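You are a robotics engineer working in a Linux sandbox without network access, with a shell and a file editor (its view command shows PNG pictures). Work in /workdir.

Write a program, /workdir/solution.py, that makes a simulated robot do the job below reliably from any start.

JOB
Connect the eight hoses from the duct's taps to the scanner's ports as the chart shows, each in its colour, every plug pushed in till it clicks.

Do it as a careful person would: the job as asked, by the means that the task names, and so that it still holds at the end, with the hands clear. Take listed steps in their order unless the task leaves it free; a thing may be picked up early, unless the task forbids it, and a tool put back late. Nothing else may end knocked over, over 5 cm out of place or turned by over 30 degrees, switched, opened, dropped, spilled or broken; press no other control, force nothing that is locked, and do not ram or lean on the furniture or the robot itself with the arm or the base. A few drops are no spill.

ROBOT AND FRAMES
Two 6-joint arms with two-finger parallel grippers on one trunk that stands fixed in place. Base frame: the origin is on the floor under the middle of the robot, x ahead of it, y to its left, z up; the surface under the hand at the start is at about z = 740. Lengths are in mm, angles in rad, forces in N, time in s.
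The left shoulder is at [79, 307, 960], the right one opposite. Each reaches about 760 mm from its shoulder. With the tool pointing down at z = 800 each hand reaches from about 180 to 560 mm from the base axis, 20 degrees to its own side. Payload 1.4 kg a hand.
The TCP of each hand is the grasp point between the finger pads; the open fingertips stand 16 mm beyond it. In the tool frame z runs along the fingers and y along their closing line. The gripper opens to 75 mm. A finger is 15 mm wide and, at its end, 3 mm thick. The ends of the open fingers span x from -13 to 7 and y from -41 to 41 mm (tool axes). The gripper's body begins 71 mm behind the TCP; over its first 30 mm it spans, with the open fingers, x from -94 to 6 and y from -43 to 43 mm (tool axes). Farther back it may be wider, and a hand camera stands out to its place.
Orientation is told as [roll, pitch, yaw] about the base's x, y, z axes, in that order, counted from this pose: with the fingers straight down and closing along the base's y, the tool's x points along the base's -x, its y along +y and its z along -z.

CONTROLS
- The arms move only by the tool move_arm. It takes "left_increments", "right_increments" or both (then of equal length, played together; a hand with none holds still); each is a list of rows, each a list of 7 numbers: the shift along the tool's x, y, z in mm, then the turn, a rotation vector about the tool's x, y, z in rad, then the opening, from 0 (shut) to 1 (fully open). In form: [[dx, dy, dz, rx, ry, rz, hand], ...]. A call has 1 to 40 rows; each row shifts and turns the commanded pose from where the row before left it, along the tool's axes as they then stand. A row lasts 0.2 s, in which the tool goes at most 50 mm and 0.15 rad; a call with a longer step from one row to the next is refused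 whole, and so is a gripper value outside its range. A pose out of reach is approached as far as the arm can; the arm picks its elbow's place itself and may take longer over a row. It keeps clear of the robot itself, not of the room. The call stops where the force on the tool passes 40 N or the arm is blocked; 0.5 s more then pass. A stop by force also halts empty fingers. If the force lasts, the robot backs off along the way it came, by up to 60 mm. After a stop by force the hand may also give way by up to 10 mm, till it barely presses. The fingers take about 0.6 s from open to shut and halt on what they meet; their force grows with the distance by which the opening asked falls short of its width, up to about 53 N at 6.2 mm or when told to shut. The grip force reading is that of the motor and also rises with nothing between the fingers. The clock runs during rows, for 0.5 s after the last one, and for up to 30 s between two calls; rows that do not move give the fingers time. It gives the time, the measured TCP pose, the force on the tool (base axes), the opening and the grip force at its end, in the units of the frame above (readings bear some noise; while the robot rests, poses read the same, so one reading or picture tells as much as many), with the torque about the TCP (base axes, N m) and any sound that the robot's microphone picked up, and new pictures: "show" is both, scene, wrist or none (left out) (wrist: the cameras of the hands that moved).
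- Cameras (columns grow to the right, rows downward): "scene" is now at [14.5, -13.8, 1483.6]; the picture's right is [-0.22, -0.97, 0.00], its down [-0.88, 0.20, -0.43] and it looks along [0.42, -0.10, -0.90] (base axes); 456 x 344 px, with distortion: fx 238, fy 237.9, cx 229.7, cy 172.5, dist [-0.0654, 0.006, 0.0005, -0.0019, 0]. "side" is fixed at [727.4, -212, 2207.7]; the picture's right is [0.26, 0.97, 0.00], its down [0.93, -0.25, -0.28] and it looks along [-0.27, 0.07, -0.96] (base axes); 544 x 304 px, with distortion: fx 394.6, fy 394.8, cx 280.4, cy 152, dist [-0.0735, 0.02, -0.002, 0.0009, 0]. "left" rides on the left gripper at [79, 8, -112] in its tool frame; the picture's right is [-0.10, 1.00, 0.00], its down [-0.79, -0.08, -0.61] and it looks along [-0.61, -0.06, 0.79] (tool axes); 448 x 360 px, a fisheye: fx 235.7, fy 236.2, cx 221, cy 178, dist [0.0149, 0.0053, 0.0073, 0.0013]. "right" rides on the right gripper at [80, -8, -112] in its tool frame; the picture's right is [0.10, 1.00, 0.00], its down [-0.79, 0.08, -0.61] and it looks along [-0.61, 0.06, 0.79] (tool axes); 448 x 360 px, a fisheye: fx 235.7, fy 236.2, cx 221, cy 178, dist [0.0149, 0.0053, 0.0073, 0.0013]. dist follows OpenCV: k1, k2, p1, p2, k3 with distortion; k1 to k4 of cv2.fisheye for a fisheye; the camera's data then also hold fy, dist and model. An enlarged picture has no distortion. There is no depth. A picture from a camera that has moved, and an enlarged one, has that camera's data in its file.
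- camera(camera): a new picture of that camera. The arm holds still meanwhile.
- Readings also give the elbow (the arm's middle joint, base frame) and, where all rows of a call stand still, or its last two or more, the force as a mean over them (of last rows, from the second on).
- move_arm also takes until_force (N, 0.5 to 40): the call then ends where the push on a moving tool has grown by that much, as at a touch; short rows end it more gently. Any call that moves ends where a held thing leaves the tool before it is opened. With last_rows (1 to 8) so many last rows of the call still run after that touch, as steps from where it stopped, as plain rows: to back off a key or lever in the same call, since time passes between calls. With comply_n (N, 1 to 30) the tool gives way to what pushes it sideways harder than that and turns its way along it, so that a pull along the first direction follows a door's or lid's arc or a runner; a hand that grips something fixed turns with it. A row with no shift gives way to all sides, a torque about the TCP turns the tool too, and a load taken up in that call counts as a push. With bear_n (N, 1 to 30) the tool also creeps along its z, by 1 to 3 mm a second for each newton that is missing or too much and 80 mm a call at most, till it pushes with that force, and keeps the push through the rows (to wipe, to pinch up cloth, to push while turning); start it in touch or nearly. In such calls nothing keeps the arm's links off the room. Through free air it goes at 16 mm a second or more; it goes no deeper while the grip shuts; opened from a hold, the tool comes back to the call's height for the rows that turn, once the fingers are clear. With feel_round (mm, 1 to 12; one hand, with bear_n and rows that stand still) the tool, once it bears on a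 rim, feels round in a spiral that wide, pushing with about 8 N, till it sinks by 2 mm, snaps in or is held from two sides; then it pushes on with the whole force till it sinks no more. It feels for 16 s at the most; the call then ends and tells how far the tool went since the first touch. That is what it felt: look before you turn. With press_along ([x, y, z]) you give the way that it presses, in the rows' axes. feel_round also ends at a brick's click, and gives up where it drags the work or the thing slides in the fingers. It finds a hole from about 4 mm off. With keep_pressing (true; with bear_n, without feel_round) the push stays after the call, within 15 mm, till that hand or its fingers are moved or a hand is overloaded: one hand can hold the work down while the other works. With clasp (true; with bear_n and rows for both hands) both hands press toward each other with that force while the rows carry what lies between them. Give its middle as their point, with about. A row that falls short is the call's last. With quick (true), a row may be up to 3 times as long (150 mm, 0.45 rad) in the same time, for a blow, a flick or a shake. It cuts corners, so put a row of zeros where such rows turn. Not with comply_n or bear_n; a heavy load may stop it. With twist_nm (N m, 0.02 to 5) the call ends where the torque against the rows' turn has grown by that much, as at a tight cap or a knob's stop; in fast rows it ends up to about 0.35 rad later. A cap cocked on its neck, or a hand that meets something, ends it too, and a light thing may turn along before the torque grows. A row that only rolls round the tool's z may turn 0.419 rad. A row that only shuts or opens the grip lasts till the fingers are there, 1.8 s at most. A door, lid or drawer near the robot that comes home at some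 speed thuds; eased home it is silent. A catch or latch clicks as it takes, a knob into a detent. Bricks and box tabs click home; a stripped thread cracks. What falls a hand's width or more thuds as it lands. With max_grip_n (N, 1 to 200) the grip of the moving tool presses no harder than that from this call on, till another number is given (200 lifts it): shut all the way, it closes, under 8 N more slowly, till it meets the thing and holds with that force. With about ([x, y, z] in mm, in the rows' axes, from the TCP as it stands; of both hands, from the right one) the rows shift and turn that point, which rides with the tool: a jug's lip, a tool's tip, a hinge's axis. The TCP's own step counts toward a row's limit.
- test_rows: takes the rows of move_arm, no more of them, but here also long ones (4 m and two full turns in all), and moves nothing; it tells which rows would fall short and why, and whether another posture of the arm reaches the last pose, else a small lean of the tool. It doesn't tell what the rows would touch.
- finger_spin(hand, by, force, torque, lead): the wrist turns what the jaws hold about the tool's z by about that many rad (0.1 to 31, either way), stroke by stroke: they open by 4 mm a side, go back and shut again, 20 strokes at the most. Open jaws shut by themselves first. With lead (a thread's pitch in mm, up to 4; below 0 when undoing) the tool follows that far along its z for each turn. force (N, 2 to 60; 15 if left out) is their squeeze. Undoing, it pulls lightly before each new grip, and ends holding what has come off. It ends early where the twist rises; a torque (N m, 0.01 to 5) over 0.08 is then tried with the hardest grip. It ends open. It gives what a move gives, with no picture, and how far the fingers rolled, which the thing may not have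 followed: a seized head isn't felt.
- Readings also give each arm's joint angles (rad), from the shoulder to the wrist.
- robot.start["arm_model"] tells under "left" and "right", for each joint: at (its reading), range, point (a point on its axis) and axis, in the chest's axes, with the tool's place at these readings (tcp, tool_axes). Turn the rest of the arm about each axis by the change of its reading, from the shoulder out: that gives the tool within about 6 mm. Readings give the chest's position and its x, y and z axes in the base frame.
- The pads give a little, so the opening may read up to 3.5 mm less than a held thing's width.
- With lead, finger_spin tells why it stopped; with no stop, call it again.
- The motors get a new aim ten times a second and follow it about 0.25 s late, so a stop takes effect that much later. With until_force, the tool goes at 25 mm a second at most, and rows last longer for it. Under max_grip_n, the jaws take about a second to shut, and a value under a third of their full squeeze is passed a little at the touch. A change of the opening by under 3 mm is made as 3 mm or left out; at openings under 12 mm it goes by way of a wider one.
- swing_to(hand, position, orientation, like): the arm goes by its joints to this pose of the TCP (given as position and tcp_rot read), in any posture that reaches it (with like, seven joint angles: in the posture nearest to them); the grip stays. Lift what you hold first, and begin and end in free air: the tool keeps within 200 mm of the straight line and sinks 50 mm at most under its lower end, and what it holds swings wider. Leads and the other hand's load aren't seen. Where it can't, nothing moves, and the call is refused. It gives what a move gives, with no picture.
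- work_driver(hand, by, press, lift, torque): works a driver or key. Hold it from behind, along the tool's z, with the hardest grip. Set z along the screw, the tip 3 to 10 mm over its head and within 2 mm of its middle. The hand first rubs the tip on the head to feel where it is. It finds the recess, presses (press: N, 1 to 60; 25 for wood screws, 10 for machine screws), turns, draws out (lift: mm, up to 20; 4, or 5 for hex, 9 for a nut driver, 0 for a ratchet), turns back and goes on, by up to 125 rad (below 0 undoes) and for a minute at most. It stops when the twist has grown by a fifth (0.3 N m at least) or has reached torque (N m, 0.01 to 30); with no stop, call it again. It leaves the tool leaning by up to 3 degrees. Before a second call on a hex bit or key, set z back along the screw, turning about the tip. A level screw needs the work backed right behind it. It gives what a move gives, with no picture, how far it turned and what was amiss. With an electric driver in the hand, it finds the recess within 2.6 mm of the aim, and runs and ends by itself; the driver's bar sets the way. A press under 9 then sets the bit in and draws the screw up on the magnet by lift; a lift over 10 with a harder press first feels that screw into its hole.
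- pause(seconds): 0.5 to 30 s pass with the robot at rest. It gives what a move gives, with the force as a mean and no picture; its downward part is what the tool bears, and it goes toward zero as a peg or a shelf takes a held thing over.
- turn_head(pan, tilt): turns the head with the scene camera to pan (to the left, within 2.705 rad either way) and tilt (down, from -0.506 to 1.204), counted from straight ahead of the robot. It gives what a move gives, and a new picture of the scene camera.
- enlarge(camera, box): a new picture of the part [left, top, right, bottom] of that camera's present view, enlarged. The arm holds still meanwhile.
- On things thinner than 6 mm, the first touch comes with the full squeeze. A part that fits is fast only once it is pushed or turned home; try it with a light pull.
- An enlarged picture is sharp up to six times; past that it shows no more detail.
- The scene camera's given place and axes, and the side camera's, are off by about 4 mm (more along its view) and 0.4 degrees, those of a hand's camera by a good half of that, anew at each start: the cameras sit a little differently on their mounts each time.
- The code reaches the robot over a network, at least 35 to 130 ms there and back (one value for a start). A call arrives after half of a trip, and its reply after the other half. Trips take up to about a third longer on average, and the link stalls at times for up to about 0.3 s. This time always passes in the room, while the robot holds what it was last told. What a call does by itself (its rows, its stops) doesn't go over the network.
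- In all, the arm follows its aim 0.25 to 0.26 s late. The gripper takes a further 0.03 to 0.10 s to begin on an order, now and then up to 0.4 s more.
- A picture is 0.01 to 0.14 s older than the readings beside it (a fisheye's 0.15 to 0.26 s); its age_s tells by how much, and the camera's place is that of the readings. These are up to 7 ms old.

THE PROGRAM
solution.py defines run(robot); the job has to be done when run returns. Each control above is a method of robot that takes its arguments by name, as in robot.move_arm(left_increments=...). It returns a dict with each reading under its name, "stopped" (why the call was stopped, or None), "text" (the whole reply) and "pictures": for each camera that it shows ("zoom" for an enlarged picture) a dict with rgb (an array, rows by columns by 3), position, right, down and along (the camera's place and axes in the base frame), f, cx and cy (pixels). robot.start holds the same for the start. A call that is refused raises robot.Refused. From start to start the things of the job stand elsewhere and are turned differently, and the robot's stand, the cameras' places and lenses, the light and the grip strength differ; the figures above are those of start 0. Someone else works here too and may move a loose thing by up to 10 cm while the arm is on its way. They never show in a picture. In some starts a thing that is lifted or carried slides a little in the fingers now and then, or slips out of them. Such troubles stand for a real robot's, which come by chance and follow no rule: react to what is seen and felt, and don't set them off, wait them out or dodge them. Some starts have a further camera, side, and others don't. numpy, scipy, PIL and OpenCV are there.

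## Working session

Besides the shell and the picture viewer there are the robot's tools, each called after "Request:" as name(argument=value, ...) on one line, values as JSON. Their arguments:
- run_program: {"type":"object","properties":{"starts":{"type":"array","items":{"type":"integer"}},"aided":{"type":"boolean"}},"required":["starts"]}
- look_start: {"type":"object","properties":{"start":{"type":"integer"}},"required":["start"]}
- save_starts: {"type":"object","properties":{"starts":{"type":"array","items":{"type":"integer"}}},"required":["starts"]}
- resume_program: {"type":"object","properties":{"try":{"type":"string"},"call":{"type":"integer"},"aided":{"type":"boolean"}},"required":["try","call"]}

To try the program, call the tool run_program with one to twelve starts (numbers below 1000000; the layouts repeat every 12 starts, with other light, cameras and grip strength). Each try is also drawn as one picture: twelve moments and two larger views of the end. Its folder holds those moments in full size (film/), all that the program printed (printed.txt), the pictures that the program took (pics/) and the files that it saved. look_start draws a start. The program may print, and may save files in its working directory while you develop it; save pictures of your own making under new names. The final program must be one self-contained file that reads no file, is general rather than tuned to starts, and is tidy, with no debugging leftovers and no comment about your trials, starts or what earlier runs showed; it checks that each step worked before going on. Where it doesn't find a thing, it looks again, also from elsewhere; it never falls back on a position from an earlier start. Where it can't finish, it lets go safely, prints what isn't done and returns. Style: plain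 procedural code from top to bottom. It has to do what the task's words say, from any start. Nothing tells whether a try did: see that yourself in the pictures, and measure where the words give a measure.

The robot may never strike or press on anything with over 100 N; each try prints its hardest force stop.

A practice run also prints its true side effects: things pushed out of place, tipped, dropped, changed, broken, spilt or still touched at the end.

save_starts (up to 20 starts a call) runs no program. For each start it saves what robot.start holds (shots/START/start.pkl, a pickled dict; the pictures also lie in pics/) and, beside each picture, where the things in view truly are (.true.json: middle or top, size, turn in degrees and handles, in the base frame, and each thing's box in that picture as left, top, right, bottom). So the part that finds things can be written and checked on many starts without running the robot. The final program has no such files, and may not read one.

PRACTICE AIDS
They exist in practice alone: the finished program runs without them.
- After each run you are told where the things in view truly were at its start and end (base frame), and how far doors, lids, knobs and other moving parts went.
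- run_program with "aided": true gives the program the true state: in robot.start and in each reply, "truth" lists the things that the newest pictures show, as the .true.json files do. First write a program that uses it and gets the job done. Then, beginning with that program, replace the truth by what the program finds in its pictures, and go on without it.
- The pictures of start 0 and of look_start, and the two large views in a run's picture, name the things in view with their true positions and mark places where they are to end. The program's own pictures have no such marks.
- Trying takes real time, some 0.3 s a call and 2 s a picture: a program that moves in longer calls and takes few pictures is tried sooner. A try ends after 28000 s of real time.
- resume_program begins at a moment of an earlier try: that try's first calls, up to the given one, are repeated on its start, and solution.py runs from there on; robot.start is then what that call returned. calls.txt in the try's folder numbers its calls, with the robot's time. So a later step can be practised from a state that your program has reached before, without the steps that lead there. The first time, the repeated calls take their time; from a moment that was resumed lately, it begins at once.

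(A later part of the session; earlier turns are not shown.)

View /workdir/tmp/m.png

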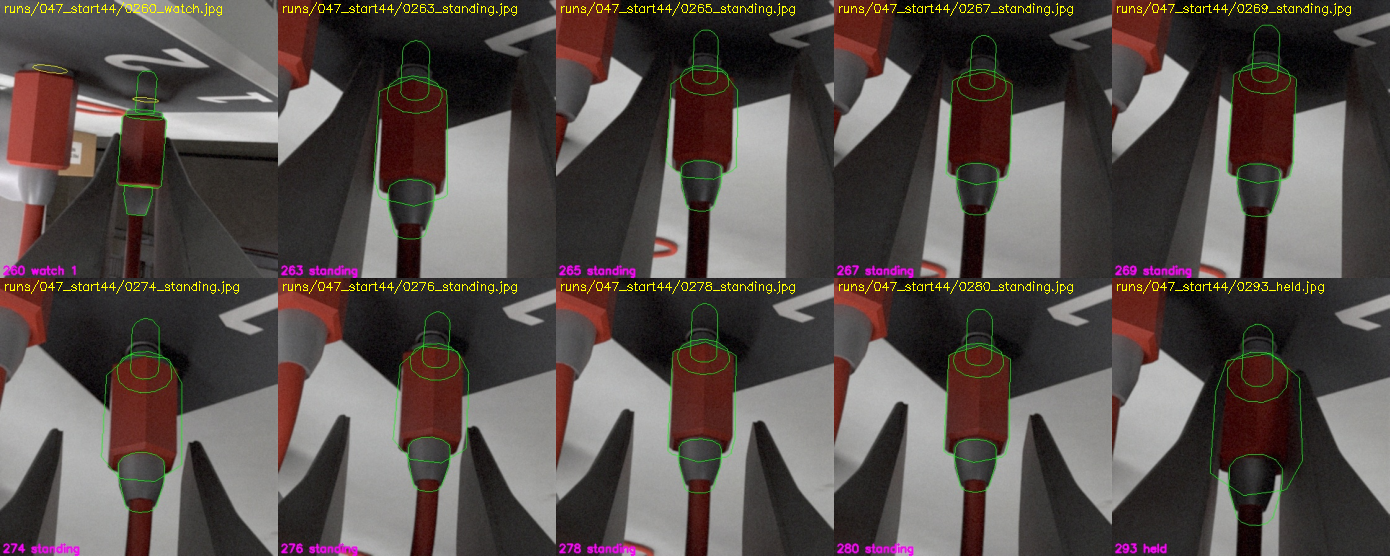

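```bash
cd /workdir && r=runs/047_start; for s in "42 549 567" "43 345 364" "43 478 483" "44 486 492" "44 622 641" "40 355 366" "47 262 270"; do set -- $s; echo "## $1"; awk -v a=$2 -v b=$3 '$1>=a && $1<=b' ${r}$1/out.txt | grep -v -E "slide|track|checkpoint|=====" | cut -c1-250; done
```

```text
## 42
 553  867.6 hanging l [ 378.   27. 1025.] pin 10.9 y 13.9 dep 92.8 th 30.6 side 29.6 roll 0 mis 0.17 q 0.00 w 74.8
 553  867.6   hangs at [-52.  27.  -0.] (-15, 15, 2, 430)
 555  873.1 hanging l [ 406.   24. 1020.] pin 15.0 y 2.3 dep 97.1 th 64.2 side 34.6 roll -28 mis 0.13 q 0.73 w 74.8
 557  876.7 hanging l [ 405.   23. 1019.] pin 8.7 y 1.3 dep 33.9 th 58.4 side 9.3 roll 21 mis 0.05 q 0.94 w 74.8
 559  879.4 hanging l [ 405.   23. 1018.] pin 8.1 y -1.1 dep 11.0 th 54.5 side 12.8 roll 19 mis 0.07 q 0.91 w 74.8
 561  881.7 held l [ 408.   23. 1017.] pin 9.4 y -0.2 dep 13.9 th 58.4 side -0.3 roll 6 mis 0.14 q 0.79 w 12.9
 562  881.7   !! move_arm ['left hand out of reach, approached as far as the arm can: row 2 (row 2: the arm would meet the other arm; short by 7.0 mm and 0.052 rad)', 'right hand out of reach, approached as far as the arm can: row 2 (row 2: the arm w
 562  884.8   move l [ 361.  106. 1054.] err [ 33.  -78.3 -26. ] [21.9  1.1 34.7] sag [ 0  1 -6 -3 -3  6] F [0.7, -2.6, 1.5]
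 562  884.8   move r [ 421. -106. 1052.] err [-12.6  16.7 217. ] [-67.9 -38.6 -19.7] sag [ -1   4 -10  -4 -11   0] F [-0.5, -1.6, -1.3]
 562  884.8 TROUBLE an arm was held up
 563  884.8   !! move_arm ['left hand out of reach, approached as far as the arm can: row 1 (row 1: the arm would meet the other arm; short by 11.0 mm and 0.017 rad)']
 563  885.6   move l [ 394.   28. 1040.] err [  0.    0.  -12.1] [ 0.1 -0.   0.1] sag [ 0  1 -6 -3 -3  6] F [1.1, -1.6, 0.7]
 564  885.6   !! move_arm ['left hand out of reach, approached as far as the arm can: row 1 (row 1: the arm would meet the other arm; short by 8.0 mm and 0.07 rad)', 'right hand out of reach, approached as far as the arm can: row 1 (row 1: the arm wo
 564  886.4   move l [ 361.  106. 1054.] err [ 33.  -78.3 -26.1] [22.   1.  34.8] sag [ 0  1 -6 -3 -3  6] F [1.3, -1.0, 0.7]
 564  886.4   move r [ 421. -106. 1052.] err [-12.6  16.5 217.2] [-67.9 -38.6 -19.7] sag [ -1   4 -10  -4 -11   0] F [-0.8, -1.2, -1.6]
 564  886.4 TROUBLE an arm was held up
 565  886.4   !! move_arm ['left hand out of reach, approached as far as the arm can: row 1 (row 1: the arm would meet the other arm; short by 10.0 mm and 0.017 rad)']
 565  887.1   move l [ 394.   28. 1040.] err [  0.    0.1 -12.2] [0. 0. 0.] sag [ 0  1 -6 -3 -3  6] F [1.2, -1.0, -0.2]
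 566  887.1   !! move_arm ['left hand out of reach, approached as far as the arm can: row 1 (row 1: the arm would meet the other arm; short by 9.0 mm and 0.07 rad)', 'right hand out of reach, approached as far as the arm can: row 1 (row 1: the arm wo
 566  887.9   move l [ 361.  106. 1054.] err [ 33.  -78.2 -26.2] [22.   1.  34.8] sag [ 0  1 -6 -3 -3  6] F [-0.1, -2.1, 1.1]
 566  887.9   move r [ 421. -106. 1052.] err [-12.6  16.5 217.3] [-67.9 -38.6 -19.7] sag [ -1   4 -10  -4 -11   0] F [0.2, -0.4, -1.4]
 566  887.9 TROUBLE an arm was held up
 567  887.9   !! move_arm ['left hand out of reach, approached as far as the arm can: row 1 (row 1: the arm would meet the other arm; short by 11.0 mm and 0.017 rad)']
 567  888.6   move l [ 394.   28. 1040.] err [  0.    0.  -12.2] [0. 0. 0.] sag [ 0  1 -6 -3 -3  6] F [1.1, -1.4, 1.6]
## 43
 347  519.6 lying r [ 286. -380.  745.] pin 8.0 y -4.6 dep 12.9 th 55.0 side -0.6 roll 1 mis 0.00 q 0.91 w 32.7
 349  521.1   !! move_arm ['stopped in row 6 (right hand): the held thing left the tool; the commanded pose is now the measured one']
 349  522.8 TROUBLE an arm was held up
 349  522.8 LOST right 0.0
 354  531.7   parked right [-1. -1.  6. -1. -3. -1.]
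 359  532.7 choices (264 -341 b64 s0 o33: 0.5) (460 -395 b98 s-6 o33: 1.1) (375 -331 b93 s-12 o33: 3.1) (313 -364 b60 s0 o33: 3.2) (417 -329 b93 s-12 o33: 6.7) (418 -399 b97 s0 o33: 7.4)
 362  541.8 lying r [ 253. -358.  743.] pin -13.1 y -0.9 dep 84.3 th 55.3 side 2.5 roll -4 mis 0.00 q 0.00 w 50.1
 363  541.8   !! move_arm ["right hand out of reach, approached as far as the arm can: row 1 (row 1: the arm would meet the robot's body; short by 12.0 mm and 0.0 rad)"]
 363  543.1   move r [ 249. -364.  775.] err [ 8.8 17.8 44.7] [0.2 0.3 2.4] sag [-1  7 -6 -1  5  2] F [0.9, 0.6, 1.2]
 363  543.1 TROUBLE an arm was held up
## 43
 480  754.3 choices (264 -341 b64 s0 o33: 0.5) (375 -331 b93 s0 o33: 0.6) (313 -364 b60 s0 o33: 0.7) (417 -329 b92 s0 o33: 0.7)
 482  761.0   !! move_arm ["right hand out of reach, approached as far as the arm can: row 2 (row 2: the arm would meet the robot's body; short by 13.0 mm and 0.0 rad)"]
 482  762.1   move r [ 261. -348.  829.] err [-3.9  1.8 32.8] [-0.1 -0.  -0.1] sag [-3 12 -4 -7  4  3] F [-0.6, 0.9, 1.2]
 482  762.1 TROUBLE an arm was held up
## 44
 489  710.8 choices (234 -338 b79 s0 o33: 0.6) (345 -268 b99 s0 o33: 0.6)
 491  716.7   !! move_arm ["right hand out of reach, approached as far as the arm can: row 2 (row 2: the arm would meet the robot's body; short by 3.0 mm and 0.0 rad)"]
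 491  717.7   move r [ 233. -345.  829.] err [ 0.2  0.1 23. ] [-0.2 -0.2 -0. ] sag [ -2   3 -10   7   2   1] F [-0.3, -0.4, 1.1]
 491  717.7 TROUBLE an arm was held up
## 44
 625  899.4 choices (234 -338 b79 s0 o33: 0.6)
 628  905.9 lying r [ 226. -328.  746.] pin 15.2 y -9.6 dep 83.3 th 53.9 side 1.7 roll 0 mis 0.00 q 0.00 w 49.6
 629  905.9   !! move_arm ["right hand out of reach, approached as far as the arm can: row 1 (row 1: the arm would meet the robot's body; short by 16.0 mm and 0.017 rad)"]
 629  907.5   move r [ 224. -335.  778.] err [ 9.  -8.6 50.7] [0.1 0.2 1.3] sag [ 1 -2  0 -1  2 -3] F [-0.8, -0.7, 1.0]
 629  907.5 TROUBLE an arm was held up
 633  915.4   parked right [-2.  2. -4.  4. -3.  5.]
 638  916.5 choices (234 -338 b79 s0 o33: 3.1)
 640  921.5   !! move_arm ["right hand out of reach, approached as far as the arm can: row 2 (row 2: the arm would meet the robot's body; short by 12.0 mm and 0.0 rad)"]
 640  922.5   move r [ 233. -345.  829.] err [-0.8 -0.2 31.7] [-0.1  0.   0.1] sag [ 1 -1 -3  5  1 -1] F [-1.6, -0.4, 1.2]
 640  922.5 TROUBLE an arm was held up
## 40
 355  539.0 lying l [639. 209. 756.] pin 8.8 y 0.4 dep 21.2 th 58.5 side 11.4 roll 2 mis 0.00 q 0.86 w 33.3
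 358  542.4 lying l [639. 208. 755.] pin 9.1 y -1.0 dep 15.8 th 61.7 side 11.8 roll 2 mis 0.00 q 0.86 w 33.3
 361  546.2 held l [641. 209. 865.] pin 8.8 y 0.1 dep 16.2 th 61.3 side 4.3 roll -1 mis 0.07 q 0.91 w 13.7
 364  557.3   !! move_arm ['heard: thud, thud', 'stopped in row 26 (left hand): the held thing left the tool; the commanded pose is now the measured one']
 364  563.4 TROUBLE an arm was held up
 364  563.4 LOST left 0.0
 365  563.4   !! move_arm ['heard: thud, thud']
## 47
 263  394.8 lying l [532. 335. 738.] pin 10.2 y -1.3 dep 30.1 th 54.5 side -5.6 roll 2 mis 0.00 q 0.85 w 32.5
 266  398.5 lying l [532. 335. 738.] pin 7.9 y 0.7 dep 13.4 th 54.8 side -6.0 roll 1 mis 0.00 q 0.87 w 32.5
 268  400.4   !! move_arm ['stopped in row 6 (left hand): the held thing left the tool; the commanded pose is now the measured one']
 268  402.0   move l [530. 343. 862.] err [ -1.   -0.2 -16.8] [-0.1  0.4  0.2] sag [ 1  5 -6  4  2 -1] F [0.0, -0.5, -0.6]
 268  402.0 TROUBLE an arm was held up
 268  402.0 LOST left 0.0
```

```bash
cd /workdir; ls; ls runs | tail -15; wc -l src/*.py; cat src/p1_geom.py src/p2_motion.py
```

```text
dev
montage.py
pics
runs
shots
solution.py
src
start0
tmp
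044_start6
045_start6
046_start6
047_start36
047_start37
047_start38
047_start39
047_start40
047_start41
047_start42
047_start43
047_start44
047_start45
047_start46
047_start47
   73 src/dev.py
  134 src/p1_geom.py
  293 src/p2_motion.py
  142 src/p3_rig.py
  195 src/p4_plugs.py
   72 src/p5_plates.py
  201 src/p6_grips.py
  292 src/p7_table.py
  300 src/p8_insert.py
  130 src/p9_main.py
 1832 total
"""Connects the eight test hoses from the duct's taps to the scanner's ports.

The head camera finds the rig and reads the chart. One hand picks a hose up by a plug, the other
takes the plug that hangs down, and each hand aims its plug by its own camera and pushes it home.
Lengths are in mm, angles in rad unless a name or comment says degrees.
"""
import itertools

import cv2
import numpy as np
from scipy.optimize import linear_sum_assignment
from scipy.spatial.transform import Rotation

SIDE = {"left": 1, "right": -1}
OTHER = {"left": "right", "right": "left"}
UP = np.array([0.0, 0.0, 1.0])
TABLE = 740.0

# The rig, in its own frame: origin on the table under the middle of the port row, x toward the duct.
PORTS = {str(i + 1): np.array([0.0, 147.0 - 42 * i, 40.0]) for i in range(8)}
TAPS = {name: np.array([168.0, y, 108.0])
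        for name, y in zip("ABCDEFGH", (175, 135, 95, 55, -55, -95, -135, -175))}
HOLES = {**PORTS, **TAPS}
# The flat tops that hold the holes: the holes' names and the bounds in x and y.
PLATES = {"scanner": ("12345678", (-42, 16, -171, 171)),
          "red": ("ABCD", (138.5, 178, 39, 191)),
          "blue": ("EFGH", (138.5, 178, -191, -39))}


# ---------------------------------------------------------------- geometry

def unit(v):
    v = np.asarray(v, float)
    return v / np.linalg.norm(v)


def turn(vector):
    """Rotation matrix of a rotation vector."""
    return cv2.Rodrigues(np.asarray(vector, float))[0]


def turn_vector(matrix):
    return Rotation.from_matrix(matrix).as_rotvec()


def turn_onto(a, b):
    """The smallest rotation that takes direction a to direction b."""
    axis = np.cross(a, b)
    return turn(axis / max(np.linalg.norm(axis), 1e-9) * np.arctan2(np.linalg.norm(axis), np.dot(a, b)))


def angle_between(a, b):
    """In degrees."""
    return np.degrees(np.arctan2(np.linalg.norm(np.cross(a, b)), np.dot(a, b)))


def level(degrees):
    """The horizontal direction with this bearing."""
    return np.array([np.cos(np.radians(degrees)), np.sin(np.radians(degrees)), 0.0])


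def tool_axes(heading, tilt):
    """Tool axes with the fingers leaning by tilt toward heading (degrees); the camera is on the other side."""
    return turn(UP * np.radians(heading)) @ turn([0, -np.radians(tilt), 0]) @ np.diag([-1.0, 1.0, -1.0])


def camera_axes(pic):
    return np.array([pic["right"], pic["down"], pic["along"]], float).T


def project(pic, points):
    """Pixels at which a picture shows these points."""
    c = (np.asarray(points, float) - np.asarray(pic["position"], float)) @ camera_axes(pic)
    k = pic.get("dist")
    if pic.get("model") == "fisheye":
        r = np.maximum(np.hypot(c[..., 0], c[..., 1]), 1e-9)
        t = np.arctan2(r, c[..., 2])
        scale = t * (1 + k[0] * t**2 + k[1] * t**4 + k[2] * t**6 + k[3] * t**8) / r
        x, y = c[..., 0] * scale, c[..., 1] * scale
    else:
        depth = np.maximum(c[..., 2], 1e-3)
        x, y = c[..., 0] / depth, c[..., 1] / depth
        if k is not None:
            r2 = np.minimum(x * x + y * y, 3.0)
            radial = 1 + k[0] * r2 + k[1] * r2**2 + k[4] * r2**3
            x, y = (x * radial + 2 * k[2] * x * y + k[3] * (r2 + 2 * x * x),
                    y * radial + 2 * k[3] * x * y + k[2] * (r2 + 2 * y * y))
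    return np.stack([pic["f"] * x + pic["cx"], pic.get("fy", pic["f"]) * y + pic["cy"]], -1)


def sight_line(pic, pixel):
    """Direction in which an enlarged (undistorted) picture looks at this pixel."""
    x, y = (pixel[0] - pic["cx"]) / pic["f"], (pixel[1] - pic["cy"]) / pic.get("fy", pic["f"])
    return unit(camera_axes(pic) @ [x, y, 1.0])


def sample(image, pixels):
    """The image's values at these pixels (rows by columns by 2); zero outside."""
    pixels = np.clip(pixels, -9999, 9999).astype(np.float32)
    return cv2.remap(image.astype(np.float32), pixels[..., 0], pixels[..., 1], cv2.INTER_LINEAR)


def grid(bounds, step, z):
    """Points of a level plane; rows run along x and columns along y."""
    x, y = np.meshgrid(np.arange(bounds[0], bounds[1] + step / 2, step),
                       np.arange(bounds[2], bounds[3] + step / 2, step), indexing="ij")
    return np.stack([x, y, np.full_like(x, z, dtype=float)], -1)


def placed(frame, points):
    """Points given in a frame (origin, axes), in the base frame."""
    return frame[0] + np.asarray(points, float) @ frame[1].T


def solve(residuals, x, scale, pull, rounds=10):
    """Gauss-Newton from x. Residuals well over scale count for little; pull draws x toward zero."""
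    for _ in range(rounds):
        here = residuals(x)
        slopes = np.array([(residuals(x + d) - here) / 0.02 for d in np.eye(len(x)) * 0.02])
        weighted = slopes / (1 + (here / scale)**2) / len(here)
        step = np.linalg.solve(weighted @ slopes.T + pull**2 * np.eye(len(x)), weighted @ here + pull**2 * x)
        x = x - step / max(abs(step).max(), 1)
        if abs(step).max() < 0.01:
            break
    return x


def blur(image, sigma):
    return cv2.GaussianBlur(image, (0, 0), sigma)


def disc(diameter):
    return cv2.getStructuringElement(cv2.MORPH_ELLIPSE, (diameter, diameter))


# ---------------------------------------------------------------- the arms

# Joints, in this order: bearing, shoulder, elbow bend, wrist pitch, wrist yaw, roll.
LOW = np.array([-2.5, -1.53, 0.15, -1.53, -1.53, -2.05])
HIGH = np.array([2.5, 2.05, 2.81, 1.53, 1.53, 2.05])
UPPER_ARM, FOREARM, WRIST_LINK, WRIST_TO_TCP = 263.9, 252.1, 74.0, np.array([44.0, 0.0, 166.3])
STIFFNESS = np.array([80.0, 80.0, 80.0, 10.0, 10.0, 10.0])          # N m per rad
FRICTION = np.array([0.0045, 0.009, 0.008, 0.010, 0.006, 0.006])    # lead at which a joint starts to move

LINK = {}     # the robot and its newest readings
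STATE = {}    # what the program has commanded and found out


class Trouble(Exception):
    """A step has failed."""


def call(control, **arguments):
    try:
        reply = getattr(LINK["robot"], control)(**arguments)
    except LINK["robot"].Refused as refusal:
        raise Trouble(f"{control} was refused: {refusal}") from None
    dev_call(control, arguments, reply)  # DEV
    if "left_position" in reply:
        LINK["readings"] = reply
    return reply


def reading(hand, name):
    return LINK["readings"][f"{hand}_{name}"]


def pose(hand):
    """The measured place and axes of the tool."""
    axes = Rotation.from_euler("xyz", reading(hand, "tcp_rot")).as_matrix() @ np.diag([-1.0, 1.0, -1.0])
    return np.array(reading(hand, "position"), float), axes


def arm_base(hand):
    return np.array([60.0, 300.0 * SIDE[hand], 960.0])


def arm_pose(hand, q):
    """The tool's place and axes at these joint angles."""
    ahead = level(np.degrees(q[0]))
    pitch = q[1] + q[2] + q[3] + 0.24
    upper, fore, link, normal = (np.sin(a) * ahead + np.cos(a) * UP
                                 for a in (q[1], q[1] + q[2], pitch, pitch - np.pi / 2))
    z = np.cos(q[4]) * link + np.sin(q[4]) * np.array([-ahead[1], ahead[0], 0.0])
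    x = -turn(-z * q[5]) @ normal
    axes = np.column_stack([x, np.cross(z, x), z])
    wrist = arm_base(hand) + 20 * ahead + UPPER_ARM * upper + FOREARM * fore + WRIST_LINK * link
    return wrist + axes @ WRIST_TO_TCP, axes


def arm_joints(hand, position, axes):
    """The joint angles for a tool pose; out of reach, the elbow comes out straight."""
    wrist = position - axes @ WRIST_TO_TCP - arm_base(hand)
    bearing = np.arctan2(wrist[1], wrist[0])
    ahead = level(np.degrees(bearing))
    z = axes[:, 2]
    pitch = np.arctan2(z @ ahead, z[2]) % (2 * np.pi)
    out, high = wrist @ ahead - 20 - WRIST_LINK * np.sin(pitch), wrist[2] - WRIST_LINK * np.cos(pitch)
    bend = np.arccos(np.clip((out**2 + high**2 - UPPER_ARM**2 - FOREARM**2) / (2 * UPPER_ARM * FOREARM), -1, 1))
    shoulder = np.arctan2(out, high) - np.arctan2(FOREARM * np.sin(bend), UPPER_ARM + FOREARM * np.cos(bend))
    normal = np.sin(pitch) * UP - np.cos(pitch) * ahead
    yaw = np.arcsin(np.clip(z[1] * ahead[0] - z[0] * ahead[1], -1, 1))
    roll = np.arctan2(-normal @ axes[:, 1], -normal @ axes[:, 0])
    return np.array([bearing, shoulder, bend, pitch - shoulder - bend - 0.24, yaw, roll])


def joints(hand):
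    return arm_joints(hand, *pose(hand))


def slack(hand, position, axes):
    """How far the nearest joint is from its limit in this pose; below zero it is out of reach."""
    q = arm_joints(hand, position, axes)
    return min((q - LOW).min(), (HIGH - q).min())


def jacobian(hand, q, point):
    """How a point that rides with the tool moves, in mm per rad of each joint (3 by 6)."""
    position, axes = arm_pose(hand, q)
    local = axes.T @ (point - position)
    return np.column_stack([(placed(arm_pose(hand, q + d), local) - point) / 1e-4 for d in np.eye(6) * 1e-4])


def rows_between(hand, before, after, count):
    """So many rows of move_arm that lead the commanded joints from one aim to the next."""
    poses = [arm_pose(hand, q) for q in np.linspace(before, after, count + 1)]
    return [[*map(float, r0.T @ (p1 - p0)), *map(float, turn_vector(r0.T @ r1)), STATE["opening"][hand]]
            for (p0, r0), (p1, r1) in zip(poses, poses[1:])]


def play(aims, **options):
    """Leads the commanded joints of one or both hands through lists of aims, one row each if they are near."""
    rows = {hand: [] for hand in aims}
    longest = np.array([44, 0.135]) * (3 if options.get("quick") else 1)
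    for k in range(len(next(iter(aims.values())))):
        for count in itertools.count(1):
            steps = {hand: rows_between(hand, ([STATE["aim"][hand]] + aims[hand])[k], aims[hand][k], count) for hand in aims}
            if (np.linalg.norm(np.array(list(steps.values()))[..., :6].reshape(-1, 2, 3), axis=2) <= longest).all():
                break
        rows = {hand: rows[hand] + steps[hand] for hand in aims}
    for first in range(0, len(next(iter(rows.values()))), 40):
        reply = call("move_arm", **{f"{hand}_increments": rows[hand][first:first + 40] for hand in aims}, **options)
        if reply["stopped"]:
            STATE["aim"] = {hand: joints(hand) for hand in SIDE}
            return reply
        if "out of reach" in reply["text"]:
            STATE["aim"].update({hand: joints(hand) + STATE["sag"][hand] for hand in aims})
            return {**reply, "stopped": "out of reach"}
    STATE["aim"].update({hand: aims[hand][-1] for hand in aims})
    return reply


def move(goals, speed=170.0, **options):
    """Moves hands straight to their goals (place, axes), each joint's command leading by its friction and sag."""
    if any(slack(hand, *goal) < min(0, slack(hand, *pose(hand))) for hand, goal in goals.items()):
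        raise Trouble("a place is out of reach")
    starts = {hand: pose(hand) for hand in goals}
    turns = {hand: turn_vector(starts[hand][1].T @ goals[hand][1]) for hand in goals}
    length = max(max(np.linalg.norm(goals[hand][0] - starts[hand][0]), 300 * np.linalg.norm(turns[hand]))
                 for hand in goals)
    shares = np.linspace(0, 1, int(length / (0.2 * speed)) + 2)
    aims, begins, ways = {}, {}, {}
    for hand, (position, axes) in starts.items():
        path = np.array([arm_joints(hand, position + s * (goals[hand][0] - position), axes @ turn(s * turns[hand]))
                         for s in shares])
        if (path[1:] < LOW).any() or (path[1:] > HIGH).any() or abs(np.diff(path, axis=0)).max() > 0.5:
            path = np.linspace(path[0], path[-1], len(shares))
        way = np.clip(np.diff(path, axis=0) / 0.001, -1, 1)
        aims[hand] = list(np.clip(path[1:] + STATE["sag"][hand] + way * FRICTION, LOW, HIGH))
        aims[hand] += aims[hand][-1:] * 2
        begins[hand], ways[hand] = path[0], way[-1]
    reply = play(aims, **options)
    for hand in goals:
        if not reply["stopped"]:
            note_sag(hand, begins[hand], ways[hand])
        dev_move(hand, goals[hand])  # DEV
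    return reply


def note_sag(hand, before, way):
    """Learns from a move by how much the joints rest off their command, friction aside."""
    q = joints(hand)
    lag = STATE["aim"][hand] - q
    sag = STATE["sag"][hand]
    moved = (abs(q - before) > 0.003) & (abs(way) == 1)
    sag = np.where(moved, sag + 0.7 * (lag - way * FRICTION - sag), np.clip(sag, lag - FRICTION, lag + FRICTION))
    STATE["sag"][hand] = np.clip(sag, -0.03, 0.03)


def grip(hand, opening):
    """Sets the fingers' opening (mm) and returns the width that they come to."""
    STATE["opening"][hand] = opening / 75
    play({hand: [STATE["aim"][hand]]})
    return reading(hand, "grip_width")


def arm_bearing(hand, position):
    """The bearing (degrees) of a place from the arm's base."""
    away = position - arm_base(hand)
    return np.degrees(np.arctan2(away[1], away[0]))


def in_line(hand, position, tilt, roll=0.0):
    """A pose in which the tool leans away from the arm's base by tilt and is rolled clockwise by roll (degrees)."""
    position = np.array(position, float)
    return position, tool_axes(arm_bearing(hand, position), tilt) @ turn(UP * np.radians(roll))


def shifted(hand, way):
    """The present pose, shifted as far along this way as the arm reaches."""
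    position, axes = pose(hand)
    shares = [share for share in np.linspace(0, 1, 21) if slack(hand, position + share * way, axes) > 0.05]
    return position + max(shares, default=0.0) * way, axes


def rise(hand, height):
    """The pose straight above the present one, as near to this height as the arm reaches."""
    return shifted(hand, UP * max(height - pose(hand)[0][2], 0))


def park(*hands):
    """Takes hands up and out to their sides, out of the head camera's view, and gives them a known command."""
    homes = {hand: in_line(hand, (190, 560 * SIDE[hand], 1020), 15) for hand in hands}
    homes = {hand: home for hand, home in homes.items() if np.linalg.norm(home[0] - pose(hand)[0]) > 20}
    lifts = {hand: rise(hand, 1010) for hand in homes if pose(hand)[0][2] < 980}
    for goals in (lifts, homes):
        if goals:
            move(goals, 220)
    for hand, (position, axes) in homes.items():
        angles = Rotation.from_matrix(axes @ np.diag([-1.0, 1.0, -1.0])).as_euler("xyz")
        call("swing_to", hand=hand, position=position.tolist(), orientation=angles.tolist())
        STATE["aim"][hand] = arm_joints(hand, position, axes)
        STATE["sag"][hand] = np.zeros(6)
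        log("  parked", hand, np.round(1000 * (STATE["aim"][hand] - joints(hand))))  # DEV


# ---------------------------------------------------------------- taking pictures

def turn_head(pan, tilt):
    STATE["head"] = call("turn_head", pan=float(pan), tilt=float(tilt))["pictures"]["scene"]
    return balanced("scene", STATE["head"])


def balanced(camera, pic):
    """A picture without its camera's colour cast and mounting error."""
    shift = pose(camera)[1] @ STATE["mount error"][camera] if camera in SIDE else 0.0
    return {**pic, "rgb": pic["rgb"] * STATE["gains"][camera], "position": np.array(pic["position"], float) + shift}


def hand_camera(hand):
    """The hand camera's data where the hand now is, without a picture."""
    position, axes = pose(hand)
    lens, place, mount = STATE["mount"][hand]
    right, down, along = (axes @ mount).T
    return {**lens, "position": position + axes @ (place + STATE["mount error"][hand]),
            "right": right, "down": down, "along": along}


def close_up(camera, points, margin=0.0):
    """An enlarged picture that holds these points with a margin (mm) round them."""
    view = STATE["head"] if camera == "scene" else hand_camera(camera)
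    full = np.array(view["rgb"].shape[1::-1], float)
    shape = full / full[0] if camera == "scene" else np.ones(2)
    points = np.reshape(points, (-1, 1, 3)) + margin * np.r_[camera_axes(view).T[:2], -camera_axes(view).T[:2]]
    pixels = np.clip(project(view, points.reshape(-1, 3)), 0, full)
    size = shape * min(max(full[0] / 6, *(np.ptp(pixels, axis=0) / shape)), (full / shape).min())
    corner = np.clip((pixels.min(0) + pixels.max(0) - size) / 2, 0, full - size)
    reply = call("enlarge", camera=camera, box=[int(v) for v in (*corner, *(corner + size))])
    return balanced(camera, reply["pictures"]["zoom"])


def note_cast(camera, pic):
    """Takes the light parts of a picture, which are mostly table, for grey."""
    pixels = pic["rgb"].reshape(-1, 3).astype(np.float32)
    light = pixels[(pixels.sum(1) >= np.percentile(pixels.sum(1), 50)) & (pixels.max(1) < 250)]
    grey = np.median(light / light.mean(1, keepdims=True), axis=0) if len(light) > 100 else np.ones(3)
    STATE["gains"][camera] = STATE["gains"][camera] / np.clip(grey, 0.8, 1.2).astype(np.float32)


def calibrate(hand):
    """Finds where a hand's camera truly sits from its view of the open fingertips against the table."""
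    tool, tip = pose(hand), np.array([5.0, 39.5, 16.0])
    pic = close_up(hand, placed(tool, [tip, tip * (1, -1, 1)]), 19)
    note_cast(hand, pic)
    wedge = np.ones((70, 70), np.float32)
    cv2.fillPoly(wedge, [np.array([[45, 15], [53, 17], [62, 57], [61, 70], [3, 70], [39, 18]])], 0)
    window = tip + grid((-15, 15, -15, 15), 0.2, 0)[..., :2] @ [[-0.82, 0, -0.57], [0, -1, 0]] + (-4, 2, -3)
    across, sums = [], []
    for side in ((1, 1, 1), (1, -1, 1)):
        bright = sample(pic["rgb"].max(axis=2), project(pic, placed(tool, window * side)))
        dark = np.percentile(bright[bright > 0], 12)
        cell, score = peak(cv2.matchTemplate(np.clip(bright, dark, 1.5 * dark + 20), blur(wedge, 1.5),
                                             cv2.TM_CCOEFF_NORMED))
        if score < 0.6:
            return False
        seen = placed(tool, sample(window, (cell[::-1] + (45, 15))[None, None])[0, 0] * side)
        ray = tool[1].T @ unit(seen - pic["position"])
        across.append(np.eye(3) - np.outer(ray, ray))
        sums.append(across[-1] @ (tip * side))
    error = np.linalg.solve(sum(across), sum(sums)) - STATE["mount"][hand][1]
    log("mount", hand, error, STATE["gains"][hand])  # DEV
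    if np.linalg.norm(error) < 10:
        STATE["mount error"][hand] = error
    return np.linalg.norm(error) < 10


def begin(robot):
    """Takes the robot over and calibrates its cameras."""
    LINK.update(robot=robot, readings=robot.start)
    STATE.update({"aim": {}, "sag": {}, "opening": {}, "mount": {}, "mount error": {}, "held": {},
                  "gains": {camera: np.ones(3, np.float32) for camera in ("scene", *SIDE)},
                  "hole offset": {hand: 8 * UP for hand in SIDE}, "free spot": {hand: (420, 60) for hand in SIDE},
                  "done": [], "in seal": [], "clicked": set(), "failed at": []})
    note_cast("scene", robot.start["pictures"]["scene"])
    for hand in SIDE:
        position, axes = pose(hand)
        pic = robot.start["pictures"][hand]
        STATE["aim"][hand] = joints(hand)
        STATE["sag"][hand] = np.zeros(6)
        STATE["opening"][hand] = 1.0
        STATE["mount"][hand] = (pic, axes.T @ (pic["position"] - position), axes.T @ camera_axes(pic))
        STATE["mount error"][hand] = np.zeros(3)
    hands = list(SIDE)
    for x, y in ((340, 430), (300, 480), (380, 400)):
        if hands:
            move({hand: in_line(hand, (x, y * SIDE[hand], 950), 0) for hand in hands})
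        hands = [hand for hand in hands if not calibrate(hand)]
```

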